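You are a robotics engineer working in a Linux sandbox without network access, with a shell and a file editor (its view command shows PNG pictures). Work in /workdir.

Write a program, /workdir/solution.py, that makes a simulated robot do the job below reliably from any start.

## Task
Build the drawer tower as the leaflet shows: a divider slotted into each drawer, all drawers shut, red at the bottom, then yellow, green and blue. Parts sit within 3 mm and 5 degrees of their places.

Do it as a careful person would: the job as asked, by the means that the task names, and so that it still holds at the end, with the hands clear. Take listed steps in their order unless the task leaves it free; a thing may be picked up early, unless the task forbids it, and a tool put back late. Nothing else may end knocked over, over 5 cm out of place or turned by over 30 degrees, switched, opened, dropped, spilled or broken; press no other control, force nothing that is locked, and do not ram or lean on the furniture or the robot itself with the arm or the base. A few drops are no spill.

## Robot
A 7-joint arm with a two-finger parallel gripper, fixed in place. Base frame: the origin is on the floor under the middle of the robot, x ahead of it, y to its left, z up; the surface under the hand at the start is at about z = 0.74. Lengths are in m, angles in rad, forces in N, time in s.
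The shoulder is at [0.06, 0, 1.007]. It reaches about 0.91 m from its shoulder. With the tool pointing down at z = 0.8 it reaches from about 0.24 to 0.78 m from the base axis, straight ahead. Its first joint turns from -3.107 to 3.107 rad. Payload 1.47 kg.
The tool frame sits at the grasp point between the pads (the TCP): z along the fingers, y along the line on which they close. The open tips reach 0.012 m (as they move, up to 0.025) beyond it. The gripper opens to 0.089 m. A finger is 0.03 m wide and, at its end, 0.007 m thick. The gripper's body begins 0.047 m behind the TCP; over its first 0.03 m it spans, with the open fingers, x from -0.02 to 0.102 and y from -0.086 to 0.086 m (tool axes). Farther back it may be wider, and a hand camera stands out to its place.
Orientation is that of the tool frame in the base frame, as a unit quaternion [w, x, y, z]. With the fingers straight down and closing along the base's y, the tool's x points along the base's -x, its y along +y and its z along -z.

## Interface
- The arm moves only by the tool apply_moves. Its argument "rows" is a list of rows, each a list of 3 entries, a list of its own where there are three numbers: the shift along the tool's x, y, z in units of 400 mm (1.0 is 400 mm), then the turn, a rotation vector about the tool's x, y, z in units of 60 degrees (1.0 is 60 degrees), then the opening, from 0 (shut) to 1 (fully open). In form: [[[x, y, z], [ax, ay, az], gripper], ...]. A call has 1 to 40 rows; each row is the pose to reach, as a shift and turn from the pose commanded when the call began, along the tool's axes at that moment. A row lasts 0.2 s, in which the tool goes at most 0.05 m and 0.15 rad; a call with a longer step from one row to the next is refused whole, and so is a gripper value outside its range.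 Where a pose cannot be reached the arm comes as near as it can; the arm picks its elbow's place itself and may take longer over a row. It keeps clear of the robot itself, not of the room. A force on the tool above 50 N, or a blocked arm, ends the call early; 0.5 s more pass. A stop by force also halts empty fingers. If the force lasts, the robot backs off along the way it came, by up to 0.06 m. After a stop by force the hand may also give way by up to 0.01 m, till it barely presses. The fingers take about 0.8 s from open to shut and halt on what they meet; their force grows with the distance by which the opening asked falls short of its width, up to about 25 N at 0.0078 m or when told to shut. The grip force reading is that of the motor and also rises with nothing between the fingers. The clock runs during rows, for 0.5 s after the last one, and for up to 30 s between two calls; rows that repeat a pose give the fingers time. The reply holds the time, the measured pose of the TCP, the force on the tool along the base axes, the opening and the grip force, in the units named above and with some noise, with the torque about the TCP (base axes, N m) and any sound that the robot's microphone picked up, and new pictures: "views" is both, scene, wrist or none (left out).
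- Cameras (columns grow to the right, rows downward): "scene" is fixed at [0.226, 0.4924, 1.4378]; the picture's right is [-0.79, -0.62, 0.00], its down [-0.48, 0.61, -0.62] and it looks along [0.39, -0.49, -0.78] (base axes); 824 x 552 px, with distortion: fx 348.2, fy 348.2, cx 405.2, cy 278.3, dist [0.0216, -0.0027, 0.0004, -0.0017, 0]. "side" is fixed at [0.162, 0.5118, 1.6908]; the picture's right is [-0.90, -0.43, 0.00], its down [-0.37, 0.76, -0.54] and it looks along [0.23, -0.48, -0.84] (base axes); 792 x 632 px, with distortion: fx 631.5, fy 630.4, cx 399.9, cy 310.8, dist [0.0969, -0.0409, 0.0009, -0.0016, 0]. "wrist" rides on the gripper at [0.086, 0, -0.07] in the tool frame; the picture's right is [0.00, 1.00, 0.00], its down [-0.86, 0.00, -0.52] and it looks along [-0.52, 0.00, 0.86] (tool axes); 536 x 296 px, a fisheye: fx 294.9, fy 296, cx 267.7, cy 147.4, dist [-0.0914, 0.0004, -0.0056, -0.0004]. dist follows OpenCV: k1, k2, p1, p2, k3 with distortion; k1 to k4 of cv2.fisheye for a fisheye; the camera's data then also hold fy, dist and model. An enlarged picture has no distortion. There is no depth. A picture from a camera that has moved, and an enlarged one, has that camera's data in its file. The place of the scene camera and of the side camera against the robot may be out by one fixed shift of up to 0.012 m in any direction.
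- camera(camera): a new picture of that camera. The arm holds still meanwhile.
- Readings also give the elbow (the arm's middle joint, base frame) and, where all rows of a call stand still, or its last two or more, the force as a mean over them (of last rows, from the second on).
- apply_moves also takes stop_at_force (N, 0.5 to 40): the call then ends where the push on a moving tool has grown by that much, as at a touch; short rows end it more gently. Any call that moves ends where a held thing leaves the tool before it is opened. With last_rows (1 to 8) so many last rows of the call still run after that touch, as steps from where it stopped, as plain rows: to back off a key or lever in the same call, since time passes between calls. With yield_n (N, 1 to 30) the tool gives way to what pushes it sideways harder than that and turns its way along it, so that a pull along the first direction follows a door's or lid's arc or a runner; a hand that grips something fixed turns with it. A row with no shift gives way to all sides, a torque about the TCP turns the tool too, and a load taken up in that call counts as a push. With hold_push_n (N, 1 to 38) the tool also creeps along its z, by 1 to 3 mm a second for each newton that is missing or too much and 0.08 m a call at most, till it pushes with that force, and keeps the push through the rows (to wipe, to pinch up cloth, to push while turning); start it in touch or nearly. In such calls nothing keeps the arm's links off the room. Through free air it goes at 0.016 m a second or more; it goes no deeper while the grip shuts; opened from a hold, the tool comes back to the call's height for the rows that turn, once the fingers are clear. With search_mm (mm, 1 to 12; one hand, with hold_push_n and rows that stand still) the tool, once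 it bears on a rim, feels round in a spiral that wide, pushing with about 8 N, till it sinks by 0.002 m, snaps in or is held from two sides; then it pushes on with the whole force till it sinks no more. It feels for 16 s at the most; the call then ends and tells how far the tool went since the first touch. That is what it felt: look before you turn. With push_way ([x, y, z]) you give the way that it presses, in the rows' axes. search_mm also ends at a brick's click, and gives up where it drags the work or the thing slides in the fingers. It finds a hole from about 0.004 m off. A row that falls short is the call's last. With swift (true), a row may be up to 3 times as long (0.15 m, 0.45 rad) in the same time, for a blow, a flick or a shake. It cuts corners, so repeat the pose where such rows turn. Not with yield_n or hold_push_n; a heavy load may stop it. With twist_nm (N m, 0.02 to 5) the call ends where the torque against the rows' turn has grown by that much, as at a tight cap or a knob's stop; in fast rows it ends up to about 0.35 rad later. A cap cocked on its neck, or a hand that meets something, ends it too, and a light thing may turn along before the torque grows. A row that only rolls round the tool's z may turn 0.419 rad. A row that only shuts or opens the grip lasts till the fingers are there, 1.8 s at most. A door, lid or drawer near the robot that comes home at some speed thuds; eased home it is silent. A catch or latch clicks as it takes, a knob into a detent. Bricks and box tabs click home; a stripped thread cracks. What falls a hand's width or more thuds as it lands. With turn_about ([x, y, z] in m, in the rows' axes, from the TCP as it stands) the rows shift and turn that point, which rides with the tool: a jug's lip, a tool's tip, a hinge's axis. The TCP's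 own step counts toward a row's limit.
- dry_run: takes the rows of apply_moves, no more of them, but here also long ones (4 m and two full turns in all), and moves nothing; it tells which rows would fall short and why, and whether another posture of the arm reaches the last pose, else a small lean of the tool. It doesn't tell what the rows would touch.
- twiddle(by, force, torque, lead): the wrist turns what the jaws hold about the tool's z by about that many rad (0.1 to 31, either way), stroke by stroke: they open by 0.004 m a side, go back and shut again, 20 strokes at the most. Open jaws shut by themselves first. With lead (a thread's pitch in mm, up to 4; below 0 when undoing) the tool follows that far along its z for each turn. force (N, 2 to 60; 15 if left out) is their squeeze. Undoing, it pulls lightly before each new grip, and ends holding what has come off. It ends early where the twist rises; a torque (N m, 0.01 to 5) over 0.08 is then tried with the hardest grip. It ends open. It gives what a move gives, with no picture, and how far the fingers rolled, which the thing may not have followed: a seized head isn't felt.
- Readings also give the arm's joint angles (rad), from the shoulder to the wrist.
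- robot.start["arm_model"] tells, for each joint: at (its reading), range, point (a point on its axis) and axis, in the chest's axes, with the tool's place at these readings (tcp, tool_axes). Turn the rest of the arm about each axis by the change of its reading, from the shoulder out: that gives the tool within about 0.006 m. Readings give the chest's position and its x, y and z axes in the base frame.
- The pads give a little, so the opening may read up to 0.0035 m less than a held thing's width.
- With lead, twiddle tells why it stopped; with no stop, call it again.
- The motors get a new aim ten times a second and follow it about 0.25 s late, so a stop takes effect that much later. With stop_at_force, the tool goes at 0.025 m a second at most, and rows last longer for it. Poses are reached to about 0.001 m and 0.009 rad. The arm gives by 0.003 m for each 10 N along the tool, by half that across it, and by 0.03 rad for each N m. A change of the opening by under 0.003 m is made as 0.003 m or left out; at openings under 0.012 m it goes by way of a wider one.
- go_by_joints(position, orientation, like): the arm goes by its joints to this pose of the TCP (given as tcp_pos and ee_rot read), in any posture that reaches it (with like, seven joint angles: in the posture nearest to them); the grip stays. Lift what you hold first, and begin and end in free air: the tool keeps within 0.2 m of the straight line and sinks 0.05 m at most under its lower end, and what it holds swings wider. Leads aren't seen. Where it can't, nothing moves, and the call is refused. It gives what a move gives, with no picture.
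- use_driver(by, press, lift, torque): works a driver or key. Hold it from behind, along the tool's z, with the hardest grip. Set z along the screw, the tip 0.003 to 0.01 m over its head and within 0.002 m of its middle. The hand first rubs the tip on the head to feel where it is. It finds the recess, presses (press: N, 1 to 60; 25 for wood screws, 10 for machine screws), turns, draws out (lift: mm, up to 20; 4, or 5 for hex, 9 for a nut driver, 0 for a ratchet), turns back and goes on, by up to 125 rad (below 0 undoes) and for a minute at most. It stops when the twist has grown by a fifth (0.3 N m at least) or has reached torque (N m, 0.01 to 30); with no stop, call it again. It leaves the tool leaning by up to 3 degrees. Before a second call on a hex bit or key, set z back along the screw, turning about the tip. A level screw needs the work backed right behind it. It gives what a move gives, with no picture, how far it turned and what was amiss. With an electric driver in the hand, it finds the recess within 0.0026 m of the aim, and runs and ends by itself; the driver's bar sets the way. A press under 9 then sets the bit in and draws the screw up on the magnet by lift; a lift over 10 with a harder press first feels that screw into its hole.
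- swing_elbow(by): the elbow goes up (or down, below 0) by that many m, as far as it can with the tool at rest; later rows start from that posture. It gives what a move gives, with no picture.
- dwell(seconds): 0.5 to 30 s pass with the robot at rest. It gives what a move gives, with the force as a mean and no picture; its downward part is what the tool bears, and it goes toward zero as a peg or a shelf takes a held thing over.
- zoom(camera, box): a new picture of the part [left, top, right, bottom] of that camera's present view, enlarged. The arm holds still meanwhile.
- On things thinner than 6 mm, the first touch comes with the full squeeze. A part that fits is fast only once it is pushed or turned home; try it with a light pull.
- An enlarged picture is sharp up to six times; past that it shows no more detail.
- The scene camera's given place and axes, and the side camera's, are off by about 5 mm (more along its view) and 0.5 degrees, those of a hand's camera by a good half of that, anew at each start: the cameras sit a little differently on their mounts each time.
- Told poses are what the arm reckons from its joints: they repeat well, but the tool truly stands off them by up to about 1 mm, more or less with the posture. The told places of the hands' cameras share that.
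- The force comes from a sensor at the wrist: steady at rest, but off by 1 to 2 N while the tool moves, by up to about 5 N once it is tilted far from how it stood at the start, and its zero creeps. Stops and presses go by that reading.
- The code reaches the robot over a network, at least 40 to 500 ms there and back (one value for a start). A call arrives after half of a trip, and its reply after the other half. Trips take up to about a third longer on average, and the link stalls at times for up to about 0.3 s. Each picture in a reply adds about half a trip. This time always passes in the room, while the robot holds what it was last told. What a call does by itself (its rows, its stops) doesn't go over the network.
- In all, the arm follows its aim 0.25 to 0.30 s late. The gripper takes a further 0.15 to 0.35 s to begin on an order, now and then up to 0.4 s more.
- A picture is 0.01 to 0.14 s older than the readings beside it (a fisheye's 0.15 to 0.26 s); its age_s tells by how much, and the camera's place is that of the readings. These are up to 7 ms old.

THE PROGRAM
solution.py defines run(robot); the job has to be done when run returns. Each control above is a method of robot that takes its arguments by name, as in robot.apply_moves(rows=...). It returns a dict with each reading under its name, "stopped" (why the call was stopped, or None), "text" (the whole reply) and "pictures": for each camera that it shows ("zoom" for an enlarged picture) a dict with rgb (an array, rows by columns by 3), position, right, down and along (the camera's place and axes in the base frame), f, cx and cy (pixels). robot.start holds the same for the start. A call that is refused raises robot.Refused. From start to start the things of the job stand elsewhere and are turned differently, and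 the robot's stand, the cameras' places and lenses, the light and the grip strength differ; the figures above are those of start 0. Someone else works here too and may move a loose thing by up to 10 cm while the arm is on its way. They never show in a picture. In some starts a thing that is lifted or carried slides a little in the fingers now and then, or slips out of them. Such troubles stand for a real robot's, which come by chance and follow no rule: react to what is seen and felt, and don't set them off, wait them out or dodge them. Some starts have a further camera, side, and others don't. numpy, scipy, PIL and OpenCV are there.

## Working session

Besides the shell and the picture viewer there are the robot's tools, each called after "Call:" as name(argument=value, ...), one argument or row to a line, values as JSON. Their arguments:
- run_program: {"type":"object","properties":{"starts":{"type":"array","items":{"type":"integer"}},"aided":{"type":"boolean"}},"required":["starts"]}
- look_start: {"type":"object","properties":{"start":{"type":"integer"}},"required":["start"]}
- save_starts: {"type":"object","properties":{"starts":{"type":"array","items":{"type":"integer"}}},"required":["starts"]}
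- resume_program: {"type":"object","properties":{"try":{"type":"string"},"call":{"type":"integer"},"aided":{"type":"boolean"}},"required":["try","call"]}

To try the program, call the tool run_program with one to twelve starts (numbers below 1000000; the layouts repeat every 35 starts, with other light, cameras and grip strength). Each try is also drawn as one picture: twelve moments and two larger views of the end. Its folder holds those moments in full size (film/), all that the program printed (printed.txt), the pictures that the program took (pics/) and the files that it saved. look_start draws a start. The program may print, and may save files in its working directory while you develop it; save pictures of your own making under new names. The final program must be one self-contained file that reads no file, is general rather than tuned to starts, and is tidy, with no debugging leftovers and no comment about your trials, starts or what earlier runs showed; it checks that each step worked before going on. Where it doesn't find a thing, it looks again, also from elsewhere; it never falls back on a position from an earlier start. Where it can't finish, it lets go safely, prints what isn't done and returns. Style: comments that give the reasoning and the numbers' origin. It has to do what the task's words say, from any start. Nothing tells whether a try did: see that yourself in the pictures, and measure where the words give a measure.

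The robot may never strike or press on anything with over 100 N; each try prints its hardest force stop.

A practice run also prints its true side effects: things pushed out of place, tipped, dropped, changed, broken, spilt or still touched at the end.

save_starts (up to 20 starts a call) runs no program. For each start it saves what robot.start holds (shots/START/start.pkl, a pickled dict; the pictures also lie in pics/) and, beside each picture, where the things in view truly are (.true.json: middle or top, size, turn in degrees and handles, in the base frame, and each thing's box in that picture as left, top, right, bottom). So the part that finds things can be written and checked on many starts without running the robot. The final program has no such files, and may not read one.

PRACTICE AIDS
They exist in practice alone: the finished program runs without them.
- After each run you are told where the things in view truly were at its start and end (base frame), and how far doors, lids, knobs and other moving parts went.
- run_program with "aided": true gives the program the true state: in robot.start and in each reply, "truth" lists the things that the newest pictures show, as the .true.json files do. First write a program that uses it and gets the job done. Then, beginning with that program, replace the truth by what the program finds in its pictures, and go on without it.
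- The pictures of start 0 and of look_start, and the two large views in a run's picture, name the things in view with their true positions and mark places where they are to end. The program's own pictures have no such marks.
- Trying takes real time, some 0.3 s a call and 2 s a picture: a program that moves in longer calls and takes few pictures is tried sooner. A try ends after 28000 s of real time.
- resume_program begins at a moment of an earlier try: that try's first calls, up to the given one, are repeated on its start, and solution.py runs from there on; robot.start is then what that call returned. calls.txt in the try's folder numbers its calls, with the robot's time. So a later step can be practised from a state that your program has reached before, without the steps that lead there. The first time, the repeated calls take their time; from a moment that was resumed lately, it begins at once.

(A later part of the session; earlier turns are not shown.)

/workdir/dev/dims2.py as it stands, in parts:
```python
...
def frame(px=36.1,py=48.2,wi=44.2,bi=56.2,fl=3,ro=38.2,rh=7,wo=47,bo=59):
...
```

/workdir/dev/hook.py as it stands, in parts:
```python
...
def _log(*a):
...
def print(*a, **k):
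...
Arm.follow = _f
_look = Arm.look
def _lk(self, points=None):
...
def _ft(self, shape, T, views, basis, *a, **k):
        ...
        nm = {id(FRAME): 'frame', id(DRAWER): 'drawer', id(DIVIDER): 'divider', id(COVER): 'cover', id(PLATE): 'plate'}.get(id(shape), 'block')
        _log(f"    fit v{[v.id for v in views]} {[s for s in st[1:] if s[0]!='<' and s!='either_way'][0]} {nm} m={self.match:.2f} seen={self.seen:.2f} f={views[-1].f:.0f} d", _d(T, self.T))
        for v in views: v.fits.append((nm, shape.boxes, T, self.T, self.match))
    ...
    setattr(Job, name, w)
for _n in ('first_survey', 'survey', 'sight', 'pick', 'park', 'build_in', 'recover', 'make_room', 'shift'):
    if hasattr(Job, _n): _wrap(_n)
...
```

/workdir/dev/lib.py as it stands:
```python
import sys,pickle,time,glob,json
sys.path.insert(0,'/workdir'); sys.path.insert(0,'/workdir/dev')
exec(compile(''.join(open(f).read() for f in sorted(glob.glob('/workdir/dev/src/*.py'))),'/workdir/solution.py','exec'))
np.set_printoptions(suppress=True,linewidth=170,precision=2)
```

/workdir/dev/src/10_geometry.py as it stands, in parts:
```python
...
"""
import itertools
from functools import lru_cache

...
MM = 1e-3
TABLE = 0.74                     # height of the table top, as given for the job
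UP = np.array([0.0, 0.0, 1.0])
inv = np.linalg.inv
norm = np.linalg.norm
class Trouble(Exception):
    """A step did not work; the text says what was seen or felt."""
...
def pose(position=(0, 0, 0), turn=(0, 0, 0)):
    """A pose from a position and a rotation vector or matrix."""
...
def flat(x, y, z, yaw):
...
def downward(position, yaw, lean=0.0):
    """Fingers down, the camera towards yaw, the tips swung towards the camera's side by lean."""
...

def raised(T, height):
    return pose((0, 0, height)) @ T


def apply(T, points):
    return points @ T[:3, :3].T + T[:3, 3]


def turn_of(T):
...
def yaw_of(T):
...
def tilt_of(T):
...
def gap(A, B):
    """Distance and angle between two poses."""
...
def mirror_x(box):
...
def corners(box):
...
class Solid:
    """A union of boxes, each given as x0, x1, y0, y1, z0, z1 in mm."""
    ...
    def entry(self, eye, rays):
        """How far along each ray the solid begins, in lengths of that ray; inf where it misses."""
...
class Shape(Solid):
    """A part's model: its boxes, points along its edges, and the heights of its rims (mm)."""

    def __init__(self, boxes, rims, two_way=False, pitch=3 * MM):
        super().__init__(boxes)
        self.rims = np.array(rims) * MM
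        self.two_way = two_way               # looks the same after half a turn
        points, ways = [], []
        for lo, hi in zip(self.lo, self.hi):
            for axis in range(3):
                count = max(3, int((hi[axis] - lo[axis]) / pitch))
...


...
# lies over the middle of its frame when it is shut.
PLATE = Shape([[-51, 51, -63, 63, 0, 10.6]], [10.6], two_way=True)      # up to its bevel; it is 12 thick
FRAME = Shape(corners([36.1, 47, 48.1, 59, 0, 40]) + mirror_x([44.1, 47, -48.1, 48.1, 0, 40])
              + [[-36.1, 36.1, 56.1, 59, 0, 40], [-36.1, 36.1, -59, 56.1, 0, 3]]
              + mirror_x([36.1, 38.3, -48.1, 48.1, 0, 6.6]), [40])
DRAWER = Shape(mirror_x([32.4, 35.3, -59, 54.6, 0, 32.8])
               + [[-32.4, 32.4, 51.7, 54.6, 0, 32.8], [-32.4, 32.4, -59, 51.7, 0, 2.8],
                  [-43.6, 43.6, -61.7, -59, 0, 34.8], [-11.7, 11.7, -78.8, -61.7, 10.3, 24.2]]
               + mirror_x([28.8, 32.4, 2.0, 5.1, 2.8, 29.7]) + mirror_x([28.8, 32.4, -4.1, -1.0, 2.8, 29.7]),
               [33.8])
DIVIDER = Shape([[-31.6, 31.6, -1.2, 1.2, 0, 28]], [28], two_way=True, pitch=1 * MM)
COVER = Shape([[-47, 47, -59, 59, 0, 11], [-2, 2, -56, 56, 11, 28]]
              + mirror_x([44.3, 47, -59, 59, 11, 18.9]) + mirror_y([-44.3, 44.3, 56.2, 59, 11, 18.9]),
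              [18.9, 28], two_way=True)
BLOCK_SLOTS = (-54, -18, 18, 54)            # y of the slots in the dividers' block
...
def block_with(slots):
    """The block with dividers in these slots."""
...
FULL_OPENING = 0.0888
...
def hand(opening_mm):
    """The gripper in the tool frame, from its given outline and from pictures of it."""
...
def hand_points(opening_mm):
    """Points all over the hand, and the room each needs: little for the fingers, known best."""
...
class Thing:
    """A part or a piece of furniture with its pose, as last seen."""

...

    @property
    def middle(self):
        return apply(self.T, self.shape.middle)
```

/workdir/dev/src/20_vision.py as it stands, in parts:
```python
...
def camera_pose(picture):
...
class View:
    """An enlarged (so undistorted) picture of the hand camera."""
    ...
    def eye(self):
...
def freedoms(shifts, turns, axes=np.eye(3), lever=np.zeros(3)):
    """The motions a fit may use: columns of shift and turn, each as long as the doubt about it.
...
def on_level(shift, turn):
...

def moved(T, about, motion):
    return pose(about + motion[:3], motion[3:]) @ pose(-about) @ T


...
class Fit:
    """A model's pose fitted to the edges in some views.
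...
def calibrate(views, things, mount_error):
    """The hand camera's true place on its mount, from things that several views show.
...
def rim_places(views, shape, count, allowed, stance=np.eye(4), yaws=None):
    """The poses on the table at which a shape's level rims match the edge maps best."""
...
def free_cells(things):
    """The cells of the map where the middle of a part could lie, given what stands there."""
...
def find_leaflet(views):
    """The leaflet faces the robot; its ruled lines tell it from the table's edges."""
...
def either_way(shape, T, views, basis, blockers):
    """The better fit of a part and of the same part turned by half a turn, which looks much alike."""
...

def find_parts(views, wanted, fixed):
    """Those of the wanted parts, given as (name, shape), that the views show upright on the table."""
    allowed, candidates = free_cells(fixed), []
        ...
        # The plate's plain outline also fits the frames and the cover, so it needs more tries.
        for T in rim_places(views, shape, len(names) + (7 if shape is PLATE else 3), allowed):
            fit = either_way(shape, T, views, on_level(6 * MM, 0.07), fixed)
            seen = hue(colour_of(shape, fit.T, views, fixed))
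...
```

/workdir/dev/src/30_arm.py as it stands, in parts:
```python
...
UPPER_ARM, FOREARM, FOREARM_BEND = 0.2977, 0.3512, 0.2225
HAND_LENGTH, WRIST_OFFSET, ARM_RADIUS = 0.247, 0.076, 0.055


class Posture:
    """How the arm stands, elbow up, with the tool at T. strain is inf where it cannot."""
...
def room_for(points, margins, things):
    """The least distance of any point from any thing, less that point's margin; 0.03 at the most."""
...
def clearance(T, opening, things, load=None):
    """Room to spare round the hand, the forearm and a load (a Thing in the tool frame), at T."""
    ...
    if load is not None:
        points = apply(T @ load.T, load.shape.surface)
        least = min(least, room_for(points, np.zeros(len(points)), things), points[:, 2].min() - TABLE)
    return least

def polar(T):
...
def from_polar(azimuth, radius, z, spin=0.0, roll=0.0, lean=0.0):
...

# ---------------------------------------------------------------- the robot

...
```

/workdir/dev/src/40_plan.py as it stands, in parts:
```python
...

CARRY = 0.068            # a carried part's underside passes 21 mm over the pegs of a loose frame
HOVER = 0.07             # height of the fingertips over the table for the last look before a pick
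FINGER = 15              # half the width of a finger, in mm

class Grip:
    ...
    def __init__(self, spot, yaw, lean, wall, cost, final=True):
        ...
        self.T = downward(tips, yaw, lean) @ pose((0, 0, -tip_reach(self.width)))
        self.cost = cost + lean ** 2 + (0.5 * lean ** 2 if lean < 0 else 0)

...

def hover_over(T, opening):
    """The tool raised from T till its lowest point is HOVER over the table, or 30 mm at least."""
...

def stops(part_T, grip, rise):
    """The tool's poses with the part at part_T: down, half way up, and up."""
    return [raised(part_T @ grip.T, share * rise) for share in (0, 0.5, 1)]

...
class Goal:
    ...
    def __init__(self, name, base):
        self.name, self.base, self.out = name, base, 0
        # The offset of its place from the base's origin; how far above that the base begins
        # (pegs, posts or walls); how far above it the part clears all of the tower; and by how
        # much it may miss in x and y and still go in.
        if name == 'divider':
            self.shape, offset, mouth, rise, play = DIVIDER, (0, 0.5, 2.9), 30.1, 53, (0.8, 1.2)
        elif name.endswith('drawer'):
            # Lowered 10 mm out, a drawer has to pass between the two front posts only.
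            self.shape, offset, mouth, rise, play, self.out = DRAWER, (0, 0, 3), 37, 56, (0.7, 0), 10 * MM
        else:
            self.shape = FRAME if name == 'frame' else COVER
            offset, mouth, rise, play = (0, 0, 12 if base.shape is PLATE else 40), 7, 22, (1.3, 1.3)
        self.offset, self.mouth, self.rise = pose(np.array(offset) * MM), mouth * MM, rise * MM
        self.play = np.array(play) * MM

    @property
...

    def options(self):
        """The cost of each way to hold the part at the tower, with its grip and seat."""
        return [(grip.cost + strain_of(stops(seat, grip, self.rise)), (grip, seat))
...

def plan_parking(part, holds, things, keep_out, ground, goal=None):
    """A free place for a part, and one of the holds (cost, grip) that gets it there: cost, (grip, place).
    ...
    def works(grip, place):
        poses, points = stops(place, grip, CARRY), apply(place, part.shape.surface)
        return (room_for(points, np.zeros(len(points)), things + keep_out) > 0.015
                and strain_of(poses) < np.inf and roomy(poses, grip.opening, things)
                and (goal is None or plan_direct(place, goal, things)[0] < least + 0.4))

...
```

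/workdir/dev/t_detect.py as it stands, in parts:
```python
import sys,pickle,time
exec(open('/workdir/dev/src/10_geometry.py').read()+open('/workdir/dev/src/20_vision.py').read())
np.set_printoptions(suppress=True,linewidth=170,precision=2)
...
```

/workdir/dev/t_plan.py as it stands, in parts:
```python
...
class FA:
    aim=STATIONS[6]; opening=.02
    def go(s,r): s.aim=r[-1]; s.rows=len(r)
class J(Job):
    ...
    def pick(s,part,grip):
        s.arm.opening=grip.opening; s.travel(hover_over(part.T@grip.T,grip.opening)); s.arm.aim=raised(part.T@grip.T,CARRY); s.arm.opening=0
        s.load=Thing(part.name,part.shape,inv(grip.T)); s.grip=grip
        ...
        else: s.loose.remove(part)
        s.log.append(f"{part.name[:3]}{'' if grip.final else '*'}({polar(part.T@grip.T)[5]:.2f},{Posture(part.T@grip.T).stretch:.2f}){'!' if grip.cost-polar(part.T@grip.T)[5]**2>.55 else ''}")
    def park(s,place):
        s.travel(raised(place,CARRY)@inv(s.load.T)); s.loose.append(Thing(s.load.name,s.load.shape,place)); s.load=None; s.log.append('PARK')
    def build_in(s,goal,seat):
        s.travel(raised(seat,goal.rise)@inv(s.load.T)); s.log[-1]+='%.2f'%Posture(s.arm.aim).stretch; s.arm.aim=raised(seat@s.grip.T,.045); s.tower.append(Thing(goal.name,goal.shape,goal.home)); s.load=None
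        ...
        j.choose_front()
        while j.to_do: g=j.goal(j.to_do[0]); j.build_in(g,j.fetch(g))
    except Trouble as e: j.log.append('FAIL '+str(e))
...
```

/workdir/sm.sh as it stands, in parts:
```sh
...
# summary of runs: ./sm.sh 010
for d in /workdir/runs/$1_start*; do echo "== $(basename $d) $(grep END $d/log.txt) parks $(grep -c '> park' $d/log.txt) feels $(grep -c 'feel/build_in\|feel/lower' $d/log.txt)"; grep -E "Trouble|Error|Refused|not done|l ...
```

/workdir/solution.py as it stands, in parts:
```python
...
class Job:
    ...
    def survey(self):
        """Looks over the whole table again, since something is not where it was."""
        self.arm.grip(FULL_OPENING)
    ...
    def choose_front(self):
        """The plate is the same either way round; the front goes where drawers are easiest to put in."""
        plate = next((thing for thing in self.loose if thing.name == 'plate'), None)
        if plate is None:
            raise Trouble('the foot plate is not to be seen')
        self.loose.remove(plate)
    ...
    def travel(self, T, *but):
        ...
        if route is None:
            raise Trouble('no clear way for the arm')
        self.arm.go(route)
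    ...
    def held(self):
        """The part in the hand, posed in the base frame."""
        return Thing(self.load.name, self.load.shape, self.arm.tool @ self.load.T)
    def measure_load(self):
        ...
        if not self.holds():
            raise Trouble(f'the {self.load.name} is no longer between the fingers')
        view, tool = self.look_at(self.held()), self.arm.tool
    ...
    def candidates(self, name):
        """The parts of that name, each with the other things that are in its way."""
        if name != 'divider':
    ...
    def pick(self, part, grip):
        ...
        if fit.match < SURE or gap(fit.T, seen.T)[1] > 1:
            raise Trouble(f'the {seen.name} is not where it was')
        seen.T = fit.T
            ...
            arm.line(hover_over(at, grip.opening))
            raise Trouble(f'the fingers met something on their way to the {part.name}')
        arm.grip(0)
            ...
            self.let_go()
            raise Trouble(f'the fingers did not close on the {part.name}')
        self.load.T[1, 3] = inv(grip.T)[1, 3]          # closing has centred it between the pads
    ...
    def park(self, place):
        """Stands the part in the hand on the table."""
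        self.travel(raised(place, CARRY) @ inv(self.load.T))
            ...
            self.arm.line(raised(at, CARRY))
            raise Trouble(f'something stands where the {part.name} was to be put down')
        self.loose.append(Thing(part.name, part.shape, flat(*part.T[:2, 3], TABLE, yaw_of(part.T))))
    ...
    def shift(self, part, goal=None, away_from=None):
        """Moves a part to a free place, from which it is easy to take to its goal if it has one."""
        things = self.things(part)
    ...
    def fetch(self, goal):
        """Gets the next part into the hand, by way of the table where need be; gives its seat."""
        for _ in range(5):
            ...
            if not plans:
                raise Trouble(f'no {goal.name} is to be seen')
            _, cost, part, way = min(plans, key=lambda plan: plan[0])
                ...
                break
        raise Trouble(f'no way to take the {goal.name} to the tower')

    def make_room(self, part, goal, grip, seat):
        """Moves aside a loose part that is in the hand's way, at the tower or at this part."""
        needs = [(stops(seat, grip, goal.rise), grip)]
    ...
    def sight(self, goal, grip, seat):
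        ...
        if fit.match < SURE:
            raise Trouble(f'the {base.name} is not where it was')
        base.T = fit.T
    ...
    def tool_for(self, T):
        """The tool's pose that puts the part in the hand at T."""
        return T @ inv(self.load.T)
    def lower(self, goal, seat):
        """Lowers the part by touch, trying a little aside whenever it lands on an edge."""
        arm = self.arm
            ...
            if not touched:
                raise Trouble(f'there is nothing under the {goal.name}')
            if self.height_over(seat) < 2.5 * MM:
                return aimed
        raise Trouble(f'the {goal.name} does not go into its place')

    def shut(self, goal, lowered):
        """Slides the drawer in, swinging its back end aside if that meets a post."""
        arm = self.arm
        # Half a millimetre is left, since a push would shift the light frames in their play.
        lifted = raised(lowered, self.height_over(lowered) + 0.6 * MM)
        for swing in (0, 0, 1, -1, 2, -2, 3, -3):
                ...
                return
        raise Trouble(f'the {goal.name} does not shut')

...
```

```bash
cd /workdir; grep -h "measure_load divider" runs/012_start6/log.txt | sed 's/.*divider//; s/  */ /g' | paste - - | cut -c1-150 | head -32; cd dev; grep -h "measure_load divider" ../runs/012_start6/log.txt | head -7 | cut -c1-20; grep -h "measure_load divider" ../runs/012_start6/log.txt | sed -n '1p;5p' | sed 's/.*v\[\([0-9]*\)\].*/\1/' | xargs python3 ov.py 012_start6
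```

```text
 m=0.89 seen=0.19 f=778 d [-0. -1. 0.2 0. 7.1 -1.2]	 m=0.89 seen=0.19 f=778 d [ 1.1 -1. 2.9 -0.1 28.4 -1.3]
 m=0.72 seen=0.26 f=778 d [-0.5 -0.6 0.1 0. 1. -0.7]	 m=0.84 seen=0.24 f=778 d [-2.6 -0.6 0.8 0. 20.9 -0.4]
 m=0.75 seen=0.25 f=778 d [-0.5 -0.6 -0. 0. 1.7 -1.5]	 m=0.85 seen=0.24 f=778 d [-2.6 -0.6 0.5 0. 18.4 -1. ]
 m=0.74 seen=0.26 f=778 d [ 0.3 -0.6 -0.5 -0. -1.6 -2.4]	 m=0.77 seen=0.25 f=778 d [-2. -0.5 -1.6 -0.1 -2.4 -2.1]
 m=0.77 seen=0.24 f=778 d [-0.7 -0.8 0.1 0. 1.1 -2. ]	 m=0.85 seen=0.24 f=778 d [-2.6 -0.8 0.1 0. 16.6 -1.4]
 m=0.73 seen=0.26 f=778 d [ 0.5 -0.7 -0.6 0. -3.4 -2.7]	 m=0.73 seen=0.26 f=778 d [ -0.2 -0.7 -2.8 0. -26.5 -2.4]
 m=0.67 seen=0.20 f=778 d [ 1.2 -0.8 -0.9 0. -5. -1.1]	 m=0.66 seen=0.20 f=778 d [ 0.2 -0.8 -3.3 -0. -13.7 -1.1]
 m=0.52 seen=0.03 f=778 d [-0. -0.8 -0.1 -0. 0.4 -0.4]	 m=0.46 seen=0.04 f=778 d [ -1.2 -0.6 0.7 0. -13.6 -0.5]
 m=0.90 seen=0.25 f=783 d [ 0.2 -0.1 0.3 0. -8.1 0.2]	 m=0.90 seen=0.25 f=783 d [ -0.8 -0. 3. 0. -27. -0.1]
 m=0.86 seen=0.27 f=783 d [-1.3 0.1 -0.6 0. -6.7 -0.1]	 m=0.86 seen=0.27 f=783 d [ -2. 0.1 1. -0. -16.2 -0.4]
 m=0.90 seen=0.27 f=783 d [-1.1 -0.4 -0.6 -0. -6.3 -0.5]	 m=0.90 seen=0.27 f=783 d [ -1.7 -0.4 0.6 -0. -13.6 -0.7]
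 m=0.90 seen=0.27 f=783 d [-1.2 -0.5 -0.7 0. -6.8 -0.6]	 m=0.83 seen=0.28 f=783 d [-3.5 -0.4 -1.3 0. 47. -1.2]
 m=0.90 seen=0.27 f=783 d [-1.2 -0.1 -0.7 -0. -6.9 -0.8]	 m=0.90 seen=0.27 f=783 d [ -1.7 -0.1 0.5 0. -13.7 -1. ]
 m=0.91 seen=0.27 f=783 d [-1.4 -0.3 -0.8 -0. -5.9 -0.7]	 m=0.90 seen=0.27 f=783 d [ -1.8 -0.3 0.1 -0. -10.8 -0.8]
 m=0.91 seen=0.27 f=783 d [-1.2 -0.2 -0.6 -0. -6.6 -0.7]	 m=0.91 seen=0.27 f=783 d [ -1.6 -0.2 0.5 -0. -13.3 -0.9]
 m=0.62 seen=0.04 f=783 d [ 0.1 -0.4 0.1 -0. 1.3 0.1]	 m=0.62 seen=0.04 f=783 d [-0.3 -0.4 0.4 -0. 4.5 0.1]
 m=0.90 seen=0.25 f=782 d [-0.2 -0.1 0.4 0. -4.1 0.4]	 m=0.92 seen=0.25 f=782 d [ -2. -0.1 5.9 0. -44.9 0.3]
 m=0.84 seen=0.27 f=782 d [-1.1 -0.1 -0.6 -0. -8.5 1.2]	 m=0.84 seen=0.27 f=782 d [ -2. -0.1 1.4 0. -20.3 1.1]
 m=0.89 seen=0.27 f=782 d [-1.2 -0.1 -0.8 0. -9.9 -0.1]	 m=0.89 seen=0.27 f=782 d [ -1.7 -0.1 0.3 -0. -17.3 -0.2]
 m=0.88 seen=0.27 f=782 d [-1.1 -0.4 -0.7 -0. -9.1 0.5]	 m=0.87 seen=0.27 f=782 d [ -1.6 -0.4 0.5 -0. -16.1 0.3]
 m=0.89 seen=0.27 f=782 d [-1. -0.2 -0.6 0. -8.7 -0. ]	 m=0.89 seen=0.27 f=782 d [ -1.4 -0.2 0.5 0. -15.3 -0.1]
 m=0.78 seen=0.03 f=782 d [-0. -0. 0. 0. 0.5 0.1]	 m=0.62 seen=0.03 f=782 d [-0.4 -0. 0.4 -0. 3.7 0.1]
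 m=0.90 seen=0.26 f=777 d [ 0.3 0.1 0.2 0. -12.1 -0.1]	 m=0.90 seen=0.26 f=777 d [ -0.5 0.1 2.1 0. -26. -0.4]
 m=0.85 seen=0.27 f=777 d [ -0.9 -0.3 -0.6 -0. -11.6 0.2]	 m=0.84 seen=0.27 f=777 d [ -1.3 -0.3 0.3 -0. -18. 0.1]
 m=0.90 seen=0.27 f=777 d [ -0.9 -0.2 -0.7 -0. -11.3 -0.8]	 m=0.90 seen=0.27 f=777 d [ -1.1 -0.2 -0. -0. -16.4 -0.9]
 m=0.89 seen=0.28 f=777 d [ -1. -0.3 -0.8 0. -11.1 -0.8]	 m=0.89 seen=0.28 f=777 d [ -1.2 -0.3 -0.3 -0. -15.5 -0.9]
 m=0.90 seen=0.27 f=777 d [ -0.9 -0.1 -0.7 -0. -11. -0.9]	 m=0.90 seen=0.27 f=777 d [ -1.2 -0.1 -0.1 -0. -16.1 -1. ]
 m=0.89 seen=0.28 f=777 d [ -1. -0.4 -0.7 -0. -10.9 -0.7]	 m=0.89 seen=0.28 f=777 d [ -1.2 -0.4 -0.2 -0. -14.9 -0.8]
 m=0.90 seen=0.28 f=777 d [ -1.2 -0.4 -0.8 -0. -11.1 -0.7]	 m=0.90 seen=0.28 f=777 d [ -1.4 -0.4 -0.3 -0. -15.8 -0.8]
 m=0.80 seen=0.05 f=777 d [-0.3 -0.3 -0.2 -0. -3.9 0. ]	 m=0.79 seen=0.04 f=777 d [-0.1 -0.3 0.3 0. 2.7 -0. ]
    fit v[31] measur
    fit v[31] measur
    fit v[32] measur
    fit v[32] measur
    fit v[33] measur
    fit v[33] measur
    fit v[34] measur
```

View /workdir/m1.png

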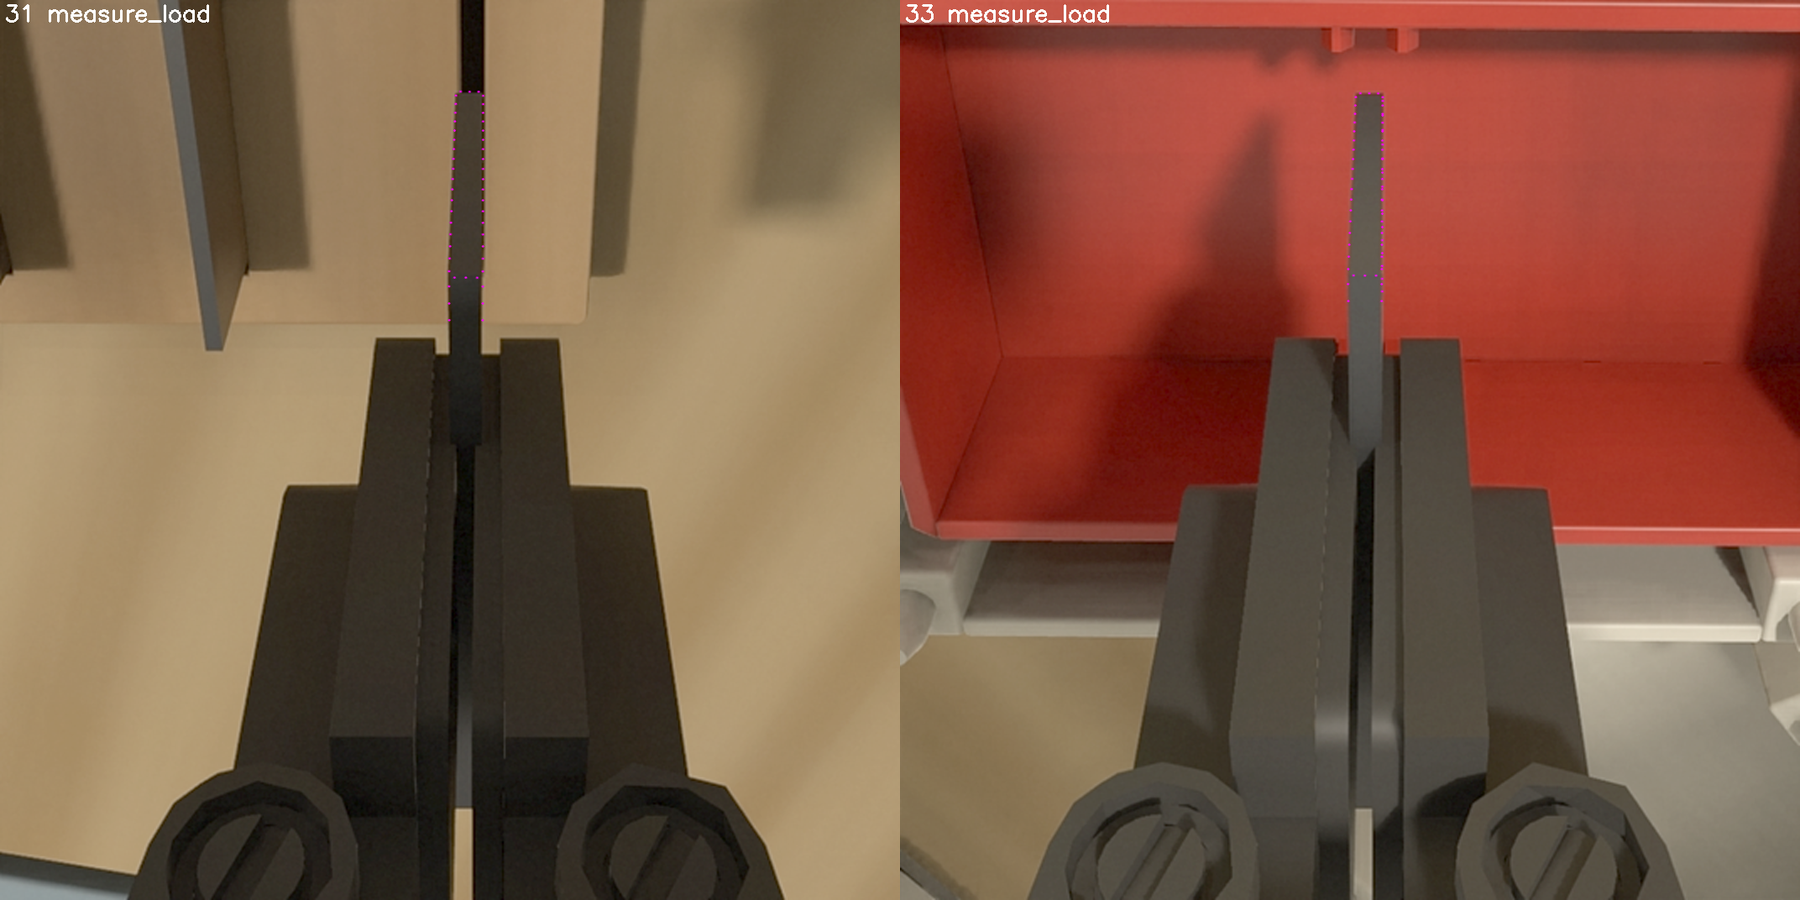

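```bash
cd /workdir; mkdir -p dev/old; cp -r dev/src dev/old/src_012; python3 - <<'E'
import re
def sub(path, old, new, count=1):
    s=open(path).read()
    assert old in s, (path, old[:60])
    open(path,'w').write(s.replace(old,new,count))
g='dev/src/10_geometry.py'
sub(g,'''    """A part's model: its boxes, points along its edges, and the heights of its rims (mm)."""

    def __init__(self, boxes, rims, two_way=False, pitch=3 * MM):
        super().__init__(boxes)
        self.rims = np.array(rims) * MM
        self.two_way = two_way               # looks the same after half a turn
        points, ways = [], []
        for lo, hi in zip(self.lo, self.hi):
''','''    """A part's model: its boxes, points along their edges, and the heights of its rims (mm).

    Pegs are round, so their boxes take up room but give no edges.
    """

    def __init__(self, boxes, rims, pegs=(), two_way=False, pitch=3 * MM):
        super().__init__([*boxes, *pegs])
        self.rims = np.array(rims) * MM
        self.two_way = two_way               # looks the same after half a turn
        points, ways = [], []
        for lo, hi in zip(self.lo[:len(boxes)], self.hi):
''')
sub(g,'''PLATE = Shape([[-51, 51, -63, 63, 0, 10.6]], [10.6], two_way=True)      # up to its bevel; it is 12 thick''',
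'''PLATE = Shape([[-51, 51, -63, 63, 0, 10.6]], [10.6],                    # up to its bevel; it is 12 thick
              corners([39, 44, 51, 56, 10.6, 19]), two_way=True)''')
sub(g,'''mirror_x([36.1, 38.3, -48.1, 48.1, 0, 6.6]), [40])''','''mirror_x([36.1, 38.3, -48.1, 48.1, 0, 6.6]), [40], corners([39, 44, 51, 56, 40, 47]))''')
sub(g,'''def raised(T, height):
    return pose((0, 0, height)) @ T
''','''def raised(T, height):
    return pose((0, 0, height)) @ T


def levelled(T, z):
    """The nearest level pose, at the height z."""
    return flat(*T[:2, 3], z, yaw_of(T))
''')
sub(g,'''        return apply(self.T, self.shape.middle)
''','''        return apply(self.T, self.shape.middle)

    @property
    def standing(self):
        """Whether it stands upright on the table itself."""
        return tilt_of(self.T) < 0.035 and self.T[2, 3] < TABLE + 4 * MM
''')

a='dev/src/30_arm.py'
s=open(a).read()
i=s.index('# ---------------------------------------------------------------- the robot')
s=s[:i]+'''def stations_round(point, distance, things):
    """Up to four tool poses from which the camera sees a point from different sides."""
    stations = []
    for spin in (-2.2, -0.75, 0.75, 2.2):
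        # Far out, the hand has to lean to get there.
        poses = (pose(point, (0, 0, polar(pose(point))[0])) @ pose(turn=(0, -lean, 0))
                 @ downward((0, 0, distance), spin) for lean in np.arange(0, 0.9, 0.2))
        stations += itertools.islice((T for T in poses if Posture(T).strain < 0.4
                                      and clearance(T, FULL_OPENING, things) > 0.02), 1)
    return stations


# ---------------------------------------------------------------- the robot

class Arm:
    """The robot's controls, in terms of poses in the base frame."""

    def __init__(self, robot):
        self.robot, self.reading = robot, robot.start
        self.aim = self.tool                 # the pose last commanded, from which rows count
        self.opening = self.width
        self.lens = robot.start['pictures']['wrist']
        self.mount = inv(self.tool) @ camera_pose(self.lens)
        self.mount_error = np.eye(4)

    @property
    def tool(self):
        w, x, y, z = self.reading['ee_rot']
        return pose(self.reading['tcp_pos'], Rotation.from_quat([x, y, z, w]).as_matrix())

    @property
    def width(self):
        return self.reading['grip_width']

    def call(self, control, **arguments):
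        try:
            return getattr(self.robot, control)(**arguments)
        except self.robot.Refused as refusal:
            raise Trouble(f'{control} was refused: {refusal}') from None

    def follow(self, poses, **options):
        """Goes through the poses, a row each. Tells whether it got to the end unstopped."""
        while poses:
            rows = []
            for T in poses[:40]:
                D = inv(self.aim) @ T
                if rows and norm(turn_of(D)) > 2.5:
                    break
                rows.append([(D[:3, 3] / 0.4).tolist(), (turn_of(D) / np.radians(60)).tolist(),
                             min(1.0, self.opening / FULL_OPENING)])
            self.reading = self.call('apply_moves', rows=rows, **options)
            self.aim, poses = poses[len(rows) - 1], poses[len(rows):]
            if self.reading['stopped']:
                # The measured pose is now the commanded one; its angle reads worse than it was aimed.
                close = gap(self.aim, self.tool)[1] < 0.012
                self.aim = pose(self.tool[:3, 3], self.aim[:3, :3]) if close else self.tool
                return False
        return True

    @property
    def arrived(self):
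        distance, angle = gap(self.aim, self.tool)
        return distance < 4 * MM and angle < 0.03

    def go(self, poses):
        """A move through free air that ends at rest, ready for a picture."""
        if not self.follow(poses + poses[-1:]):
            raise Trouble('a move ended early: ' + self.reading['stopped'].split(';')[0])
        # The elbow drifts aside on long moves, which uses up the range of the wrist's joints.
        if abs(self.reading['joint angles'][2]) > 0.3 or not self.arrived:
            self.reading = self.call('swing_elbow', by=0.3)
            if not self.arrived:
                self.follow([self.aim] * 3)
        if not self.arrived:
            self.follow(straight(self.aim, self.tool, 0.04))
            raise Trouble('the arm falls short of its aim')
        # After a stop the aim is known only by a noisy reading; later landings put that right.
        self.aim = pose((self.tool[:3, 3] - self.aim[:3, 3]) / 4) @ self.aim

    def line(self, T, step=0.02):
        self.go(straight(self.aim, T, step))

    def rise(self, height):
        """Goes straight up by that much, or as far as the arm reaches."""
        heights = [h for h in np.linspace(height, 0, 7) if Posture(raised(self.aim, h)).strain < np.inf]
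        self.line(raised(self.aim, max(heights, default=0)), 0.01)

    def feel(self, T, force):
        """Goes slowly towards T, till a touch of that force. Tells whether it got there."""
        return self.follow(straight(self.aim, T, 0.004), stop_at_force=force)

    def settle(self, T):
        """Goes to T with care for the angle, which a drawer 130 mm long needs to 3 mrad.

        The arm ignores turns under 9 mrad and lands within about 3, so a poor landing is made
        again from 20 mrad away.
        """
        self.line(T)
        for _ in range(4):
            error = turn_of(self.tool @ inv(T))
            if abs(error[2]) < 0.003 and norm(error) < 0.007:
                return
            self.go([T @ pose(turn=(0, 0, 0.02))] * 2 + [T])

    def grip(self, opening):
        self.opening = opening
        self.follow([self.aim] * 2)

    def unwind(self, T):
        """Goes to T by the joints, into the plain elbow-up posture that the planner assumes."""
        x, y, z, w = Rotation.from_matrix(T[:3, :3]).as_quat()
        posture = Posture(T)
        self.reading = self.call('go_by_joints', position=T[:3, 3].tolist(), orientation=[w, x, y, z],
                                 like=[float(polar(T)[0]), 0, 0, 1.6, 0, float(posture.bend), float(posture.roll)])
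        self.aim = self.tool if self.reading['stopped'] else T

    def look(self, points=None):
        """An enlarged picture of those of the points that are in view, or else of the view's middle."""
        size = np.array(self.lens['rgb'].shape[1::-1], float)
        low, high = size / 2 - 170, size / 2 + 170
        if points is not None:
            camera = self.mount @ self.mount_error
            points = apply(inv(self.tool), points)
            free = hand(int(round(self.width / MM))).entry(camera[:3, 3], points - camera[:3, 3]) > 1
            local = apply(inv(camera), points[free])
            local = local[(np.abs(local[:, :2]) < local[:, 2:] * [1.3, 0.75]).all(1)]
            if len(local) > 8:
                # The enlargement is the square round the box's corners, once they are undistorted.
                slopes = local[:, :2] / local[:, 2:]
                box = np.array(list(itertools.product(*zip(slopes.min(0) - 0.08, slopes.max(0) + 0.08))))
                aside = norm(box, axis=1)[:, None] + 1e-9
                angle = np.arctan(aside)
                uv = self.lens['f'] * angle * (1 + self.lens['dist'][0] * angle ** 2) / aside * box
                sides = uv[[[0, 0], [2, 1]], [0, 1]], uv[[[1, 2], [3, 3]], [0, 1]]
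                low, high = size / 2 + np.where(np.abs(sides[0]) < np.abs(sides[1]), *sides)
        low = np.clip(low, 0, size - 20)
        box = np.r_[low, np.clip(high, low + 20, size)]
        picture = self.call('zoom', camera='wrist', box=box.tolist())['pictures']['zoom']
        return View(picture, self.tool, self.width, self.mount_error)

'''
open(a,'w').write(s)
sub(a,'''        points = apply(T @ load.T, load.shape.surface)
''','''        points = apply(T @ load.T, load.shape.surface)
        points = np.vstack([points, points - SAG * UP])
''')
sub(a,'''HAND_LENGTH, WRIST_OFFSET, ARM_RADIUS = 0.247, 0.076, 0.055
''','''HAND_LENGTH, WRIST_OFFSET, ARM_RADIUS = 0.247, 0.076, 0.055
SAG = 0.012              # room under a carried part, should it slide down in the fingers
''')

p='dev/src/40_plan.py'
sub(p,'''CARRY = 0.068            # a carried part's underside passes 21 mm over the pegs of a loose frame
HOVER = 0.07             # height of the fingertips over the table for the last look before a pick
''','''STAND_OFF = 0.03         # a carried part stays this far over what is under it, till it is measured
CARRY = 0.047 + STAND_OFF                # the pegs of a loose frame are the highest things on the table
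HOVER = 0.07             # height of the fingertips over a part's underside for the look before a pick
''')
sub(p,'''        self.cost = cost + lean''','''        lowest = apply(self.T, hand_points(opening)[0])[:, 2].min()
        self.hover = raised(self.T, HOVER - lowest)
        self.cost = cost + lean''')
s=open(p).read()
i=s.index('def hover_over'); j=s.index('def stops')
s=s[:i]+s[j:]
s=s.replace("return [raised(part_T @ grip.T, share * rise) for share in (0, 0.5, 1)]","return [part_T @ raised(grip.T, share * rise) for share in (0, 0.5, 1)]")
i=s.index("        # The offset of its place"); j=s.index("    @property\n    def home")
s=s[:i]+'''        # The offset of its place from the base's origin; how far above that the base begins
        # (pegs, posts or walls); and by how much it may miss in x and y and still go in.
        if name == 'divider':
            self.shape, offset, mouth, play = DIVIDER, (0, 0.6, 3), 30, (0.8, 1.2)
        elif name.endswith('drawer'):
            # Lowered 10 mm out, a drawer has to pass between the two front posts only.
            self.shape, offset, mouth, play, self.out = DRAWER, (0, 0, 3), 37, (0.7, 0), 10 * MM
        else:
            self.shape = FRAME if name == 'frame' else COVER
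            offset, mouth, play = (0, 0, 12 if base.shape is PLATE else 40), 7, (1.3, 1.3)
        self.offset, self.mouth, self.play = pose(np.array(offset) * MM), mouth * MM, np.array(play) * MM
        self.rise = self.mouth + STAND_OFF

'''+s[j:]
s=s.replace('''    def options(self):
        """The cost of each''','''    def met_by(self, T):
        """Whether a part at T is in its place; sight may be a millimetre out on the 3 mm asked for."""
        ways = [T, T @ flat(0, 0, 0, np.pi)] if self.shape.two_way else [T]
        return any(distance < 2.4 * MM and angle < 0.05 for distance, angle in (gap(self.home, U) for U in ways))

    def options(self):
        """The cost of each''')
open(p,'w').write(s)

v='dev/src/20_vision.py'
sub(v,'''def find_parts(views, wanted, fixed):
    """Those of the wanted parts, given as (name, shape), that the views show upright on the table."""''',
'''def find_parts(views, wanted, fixed, before=()):
    """Those of the wanted parts, given as (name, shape), that the views show upright on the table.

    The places of things seen before are tried along with those that the edges suggest.
    """''')
sub(v,'''        for T in rim_places(views, shape, len(names) + (7 if shape is PLATE else 3), allowed):
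''','''        places = rim_places(views, shape, len(names) + (7 if shape is PLATE else 3), allowed)
        for T in places + [levelled(thing.T, TABLE) for thing in before if thing.shape is shape]:
''')
sub(v,'''def moved(T, about''','''def any_way(shift, turn):
    return freedoms([shift] * 3, [turn] * 3)


def moved(T, about''')
E
cat >> dev/src/20_vision.py <<'E'


def find_fallen(views, name, shape, guesses, things):
    """A part that has fallen, in whatever pose it lies, or None."""
    fits = [either_way(shape, T, views, any_way(5 * MM, 0.06), things) for T in guesses]
    best = max(fits, key=lambda fit: fit.match * min(1, 3 * fit.seen))
    return Thing(name, shape, best.T) if best.match > 0.42 else None

E
cat > dev/src/50_job.py <<'E'

# ---------------------------------------------------------------- the job

STEPS = [name for colour in ('red', 'yellow', 'green', 'blue')
         for name in ('frame', colour + ' drawer', 'divider')] + ['cover']


def survey_stations(turn):
    """Poses that show the whole table; turn sets them aside, for a look from elsewhere.

    The way goes out along an arc with the camera looking straight down (it is set 0.54 rad to the
    fingers), twice raising its eye to the leaflet, and back along an inner arc for what the fingers hid.
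    """
    outer = [(0.45, 1.2, 0, 0, 0.9) if abs(azimuth) == 0.2 else (0.51, 1.14, 0, 0, 0.54) for azimuth in OUTER_ARC]
    inner = [(0.37, 1.06, spin, 0, 0.25) for spin in (0.6, 0, -0.6)]
    return [from_polar(azimuth + turn, *rest) for azimuth, rest in zip((*OUTER_ARC, 0.7, 0, -0.7), outer + inner)]


OUTER_ARC = (-0.8, -0.4, -0.2, 0, 0.2, 0.4, 0.8)

# The room that the hand needs round the tower, most of it in front; no part is parked there.
TOWER_YARD = Solid([[-85, 85, -135, 85, 0, 50]])

# Where to try next, in steps of a goal's play, when a part lands on an edge instead of going in.
NUDGES = [(0, 0), (0, 0), (1, 0), (-1, 0), (0, 1), (2, 0), (-2, 0), (0, -1),
          (1, 1), (-1, 1), (3, 0), (-3, 0), (1, -1), (-1, -1)]

SURE = 0.33              # a close fit matches by 0.45 to 0.9 on the part, and by under 0.3 off it
NARROW = 0.013           # an opening at which the fingers hide little
PATIENCE = 7             # setbacks in a row, without a part built in, before the job is given up


class Job:
    def __init__(self, robot):
        self.arm = Arm(robot)
        self.leaflet = None
        self.tower = []                  # the plate, and the parts built onto it
        self.loose = []                  # the other parts, and the dividers' block
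        self.slots = BLOCK_SLOTS         # the slots that still hold a divider
        self.ground = None               # a polygon that is known to be table
        self.load = None                 # the part in the hand, posed in the tool frame
        self.grip = None                 # how it was taken
        self.origin = None               # and from where
        self.lost = None                 # a part that has left the hand, posed as it did so
        self.setbacks = 0

    # -- what is where

    def things(self, *but):
        return [thing for thing in [self.leaflet, *self.tower, *self.loose] if thing and thing not in but]

    @property
    def to_do(self):
        return STEPS[max(0, len(self.tower) - 1):]

    @property
    def block(self):
        return next((thing for thing in self.loose if thing.name == 'block'), None)

    def goal(self):
        name = self.to_do[0]
        bases = (DRAWER,) if name == 'divider' else (FRAME, PLATE)
        return Goal(name, [thing for thing in self.tower if thing.shape in bases][-1])

    def wanted(self, found=()):
        """The names and shapes of what has to be about besides the tower and the things found."""
        shapes = {'frame': FRAME, 'cover': COVER}
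        wanted = ([(name, shapes.get(name, DRAWER)) for name in self.to_do if name != 'divider']
                  + [('block', block_with(self.slots))] + ([] if self.tower else [('plate', PLATE)]))
        for thing in found:
            if (thing.name, thing.shape) in wanted:
                wanted.remove((thing.name, thing.shape))
        return wanted

    def sweep(self, stations, points=None):
        views = []
        for T in stations:
            if find_route(self.arm.aim, T, self.arm.opening, self.things(), self.load):
                self.travel(T)
                views.append(self.arm.look(points))
        if not views:
            raise Trouble('the arm has no way to a place from which to look')
        return views

    def first_survey(self):
        """Finds the leaflet and the parts, and calibrates the hand camera on them."""
        arm, stations = self.arm, survey_stations(0.07 * self.setbacks)
        arm.grip(FULL_OPENING)
        arm.rise(max(0, 1.12 - arm.aim[2, 3]))
        arm.unwind(stations[0])
        views = self.sweep(stations)
        self.leaflet = find_leaflet(views)
        self.loose = find_parts(views, self.wanted(), [self.leaflet])
        arm.mount_error = calibrate(views, self.loose, arm.mount_error)

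        # Close views from all sides settle the camera's place for the distance it will work at.
        part = min(self.loose, key=lambda thing: norm(thing.middle[:2] - [0.48, 0]))
        close = self.sweep(stations_round(part.middle, 0.12, self.things()))
        self.loose = find_parts(views, self.wanted(), [self.leaflet], self.loose)
        arm.mount_error = calibrate(views + close, self.loose, arm.mount_error)
        self.ground = ground_under(self.loose)
        if self.wanted(self.loose):
            self.survey()

    def survey(self):
        """Looks over the whole table again, since something is not where it was."""
        if self.load is None:
            self.arm.grip(FULL_OPENING)
        if len(self.tower) == 1:
            self.loose.append(self.tower.pop())
        views, before, block = [], self.loose, self.block
        fallen = [thing for thing in before if not thing.standing]
        for turn in (0.1, -0.15):
            views += self.sweep(survey_stations(turn * (-1) ** self.setbacks))
            self.find_tower(views, fallen)
            self.loose = fallen + find_parts(views, self.wanted(fallen), [self.leaflet, *self.tower, *fallen], before)
            if not self.wanted(self.loose):
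                break
        # From afar its empty slots look like dividers, so the block is taken not to have been turned round.
        if block and self.block and gap(block.T, self.block.T)[1] > np.pi / 2:
            self.block.T = self.block.T @ flat(0, 0, 0, np.pi)

    def find_tower(self, views, fallen):
        """Follows the tower, by its top frame, should it have been pushed aside."""
        frames = [thing for thing in self.tower if thing.shape is FRAME]
        if not frames:
            return
        top = frames[-1]

        def fit_at(T):
            others = [Thing('', thing.shape, T @ inv(top.T) @ thing.T) for thing in self.tower if thing is not top]
            return Fit(FRAME, T, views, on_level(6 * MM, 0.07), others + fallen)

        fit = fit_at(top.T)
        if fit.match < SURE:
            places = rim_places(views, FRAME, 6, free_cells([]), pose((0, 0, top.T[2, 3] - TABLE)),
                                yaw_of(top.T) + np.radians(np.arange(-60, 61, 4)))
            fit = max((fit_at(T) for T in places if gap(T, top.T)[0] < 0.12), key=lambda f: f.match, default=fit)
        if fit.match > SURE and gap(fit.T, top.T)[0] > 2 * MM:
            push = fit.T @ inv(top.T)
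            for thing in self.tower:
                thing.T = push @ thing.T

    def search(self):
        """Looks closely for the part that has left the hand; it may even have landed in its place."""
        lost, self.lost = self.lost, None
        self.arm.grip(FULL_OPENING)
        under = [thing for thing in self.things(self.leaflet) if norm((thing.middle - lost.middle)[:2]) < 0.1]
        spot = np.r_[lost.middle[:2], max([TABLE + 0.02] + [thing.middle[2] for thing in under])]
        views = self.sweep(stations_round(spot, 0.2, self.things()))
        goal = self.goal()
        part = find_fallen(views, lost.name, lost.shape, [lost.T, self.origin, goal.home], self.things())
        if part is None:
            return
        if part.name == goal.name and goal.met_by(part.T):
            self.tower.append(Thing(part.name, part.shape, goal.home))
        else:
            self.loose.append(part)

    def choose_front(self):
        """The plate is the same either way round; the front goes where drawers are easiest to put in."""
        plate = next((thing for thing in self.loose if thing.name == 'plate'), None)
        if plate is None:
            raise Trouble('the foot plate is not to be seen')
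        self.loose.remove(plate)

        def trouble_with(T):
            goals = [Goal('drawer', Thing('frame', FRAME, raised(T, z * MM))) for z in (12, 132)]
            return (sum(goal.best([self.leaflet])[0] for goal in goals)
                    + 0.3 * min(1, goals[0].best(self.things())[0]))

        plate.T = min((plate.T, plate.T @ flat(0, 0, 0, np.pi)), key=trouble_with)
        self.tower = [plate]

    # -- moving about

    def travel(self, T):
        route = find_route(self.arm.aim, T, self.arm.opening, self.things(), self.load)
        if route is None:
            raise Trouble('no clear way for the arm')
        self.arm.go(route)

    def look_at(self, *things):
        return self.arm.look(np.vstack([apply(thing.T, thing.shape.points) for thing in things]))

    def holds(self):
        return self.load is not None and abs(self.arm.width - self.grip.width) < 1.5 * MM

    def held(self):
        """The part in the hand, posed in the base frame."""
        return Thing(self.load.name, self.load.shape, self.arm.tool @ self.load.T)

    def tool_for(self, T):
        """The tool's pose that puts the part in the hand at T."""
        return T @ inv(self.load.T)

    def measure_load(self):
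        """Measures the part in the hand anew. Gives the view, or None if it did not show the part.

        The pads fix the part across themselves; along them it may have slid or turned. A little
        play across them is allowed for the camera's own errors, which the base shares.
        """
        if not self.holds():
            raise Trouble(f'the {self.load.name} is no longer between the fingers')
        view, tool, shape = self.look_at(self.held()), self.arm.tool, self.load.shape
        slid = self.load.T @ self.grip.T
        start = tool @ pose(slid[:3, 3] * [1, 0, 1], turn_of(slid) * [0, 1, 0]) @ inv(self.grip.T)
        along = np.cross(tool[:3, 1], start[:3, 2])
        axes = np.c_[along, tool[:3, 1], np.cross(along, tool[:3, 1])]
        lever = apply(start, shape.middle) - apply(tool, 0.014 * UP)
        # A divider is seen edge on, which tells little; what it shows is put down to gravity first.
        sideways = 0.4 if shape is DIVIDER else 1

        def fit_from(T, slide):
            basis = freedoms([sideways * slide, MM, slide], [0, 20 * sideways * slide, 0.006], axes, lever)
            return Fit(shape, T, [view], basis, self.things())

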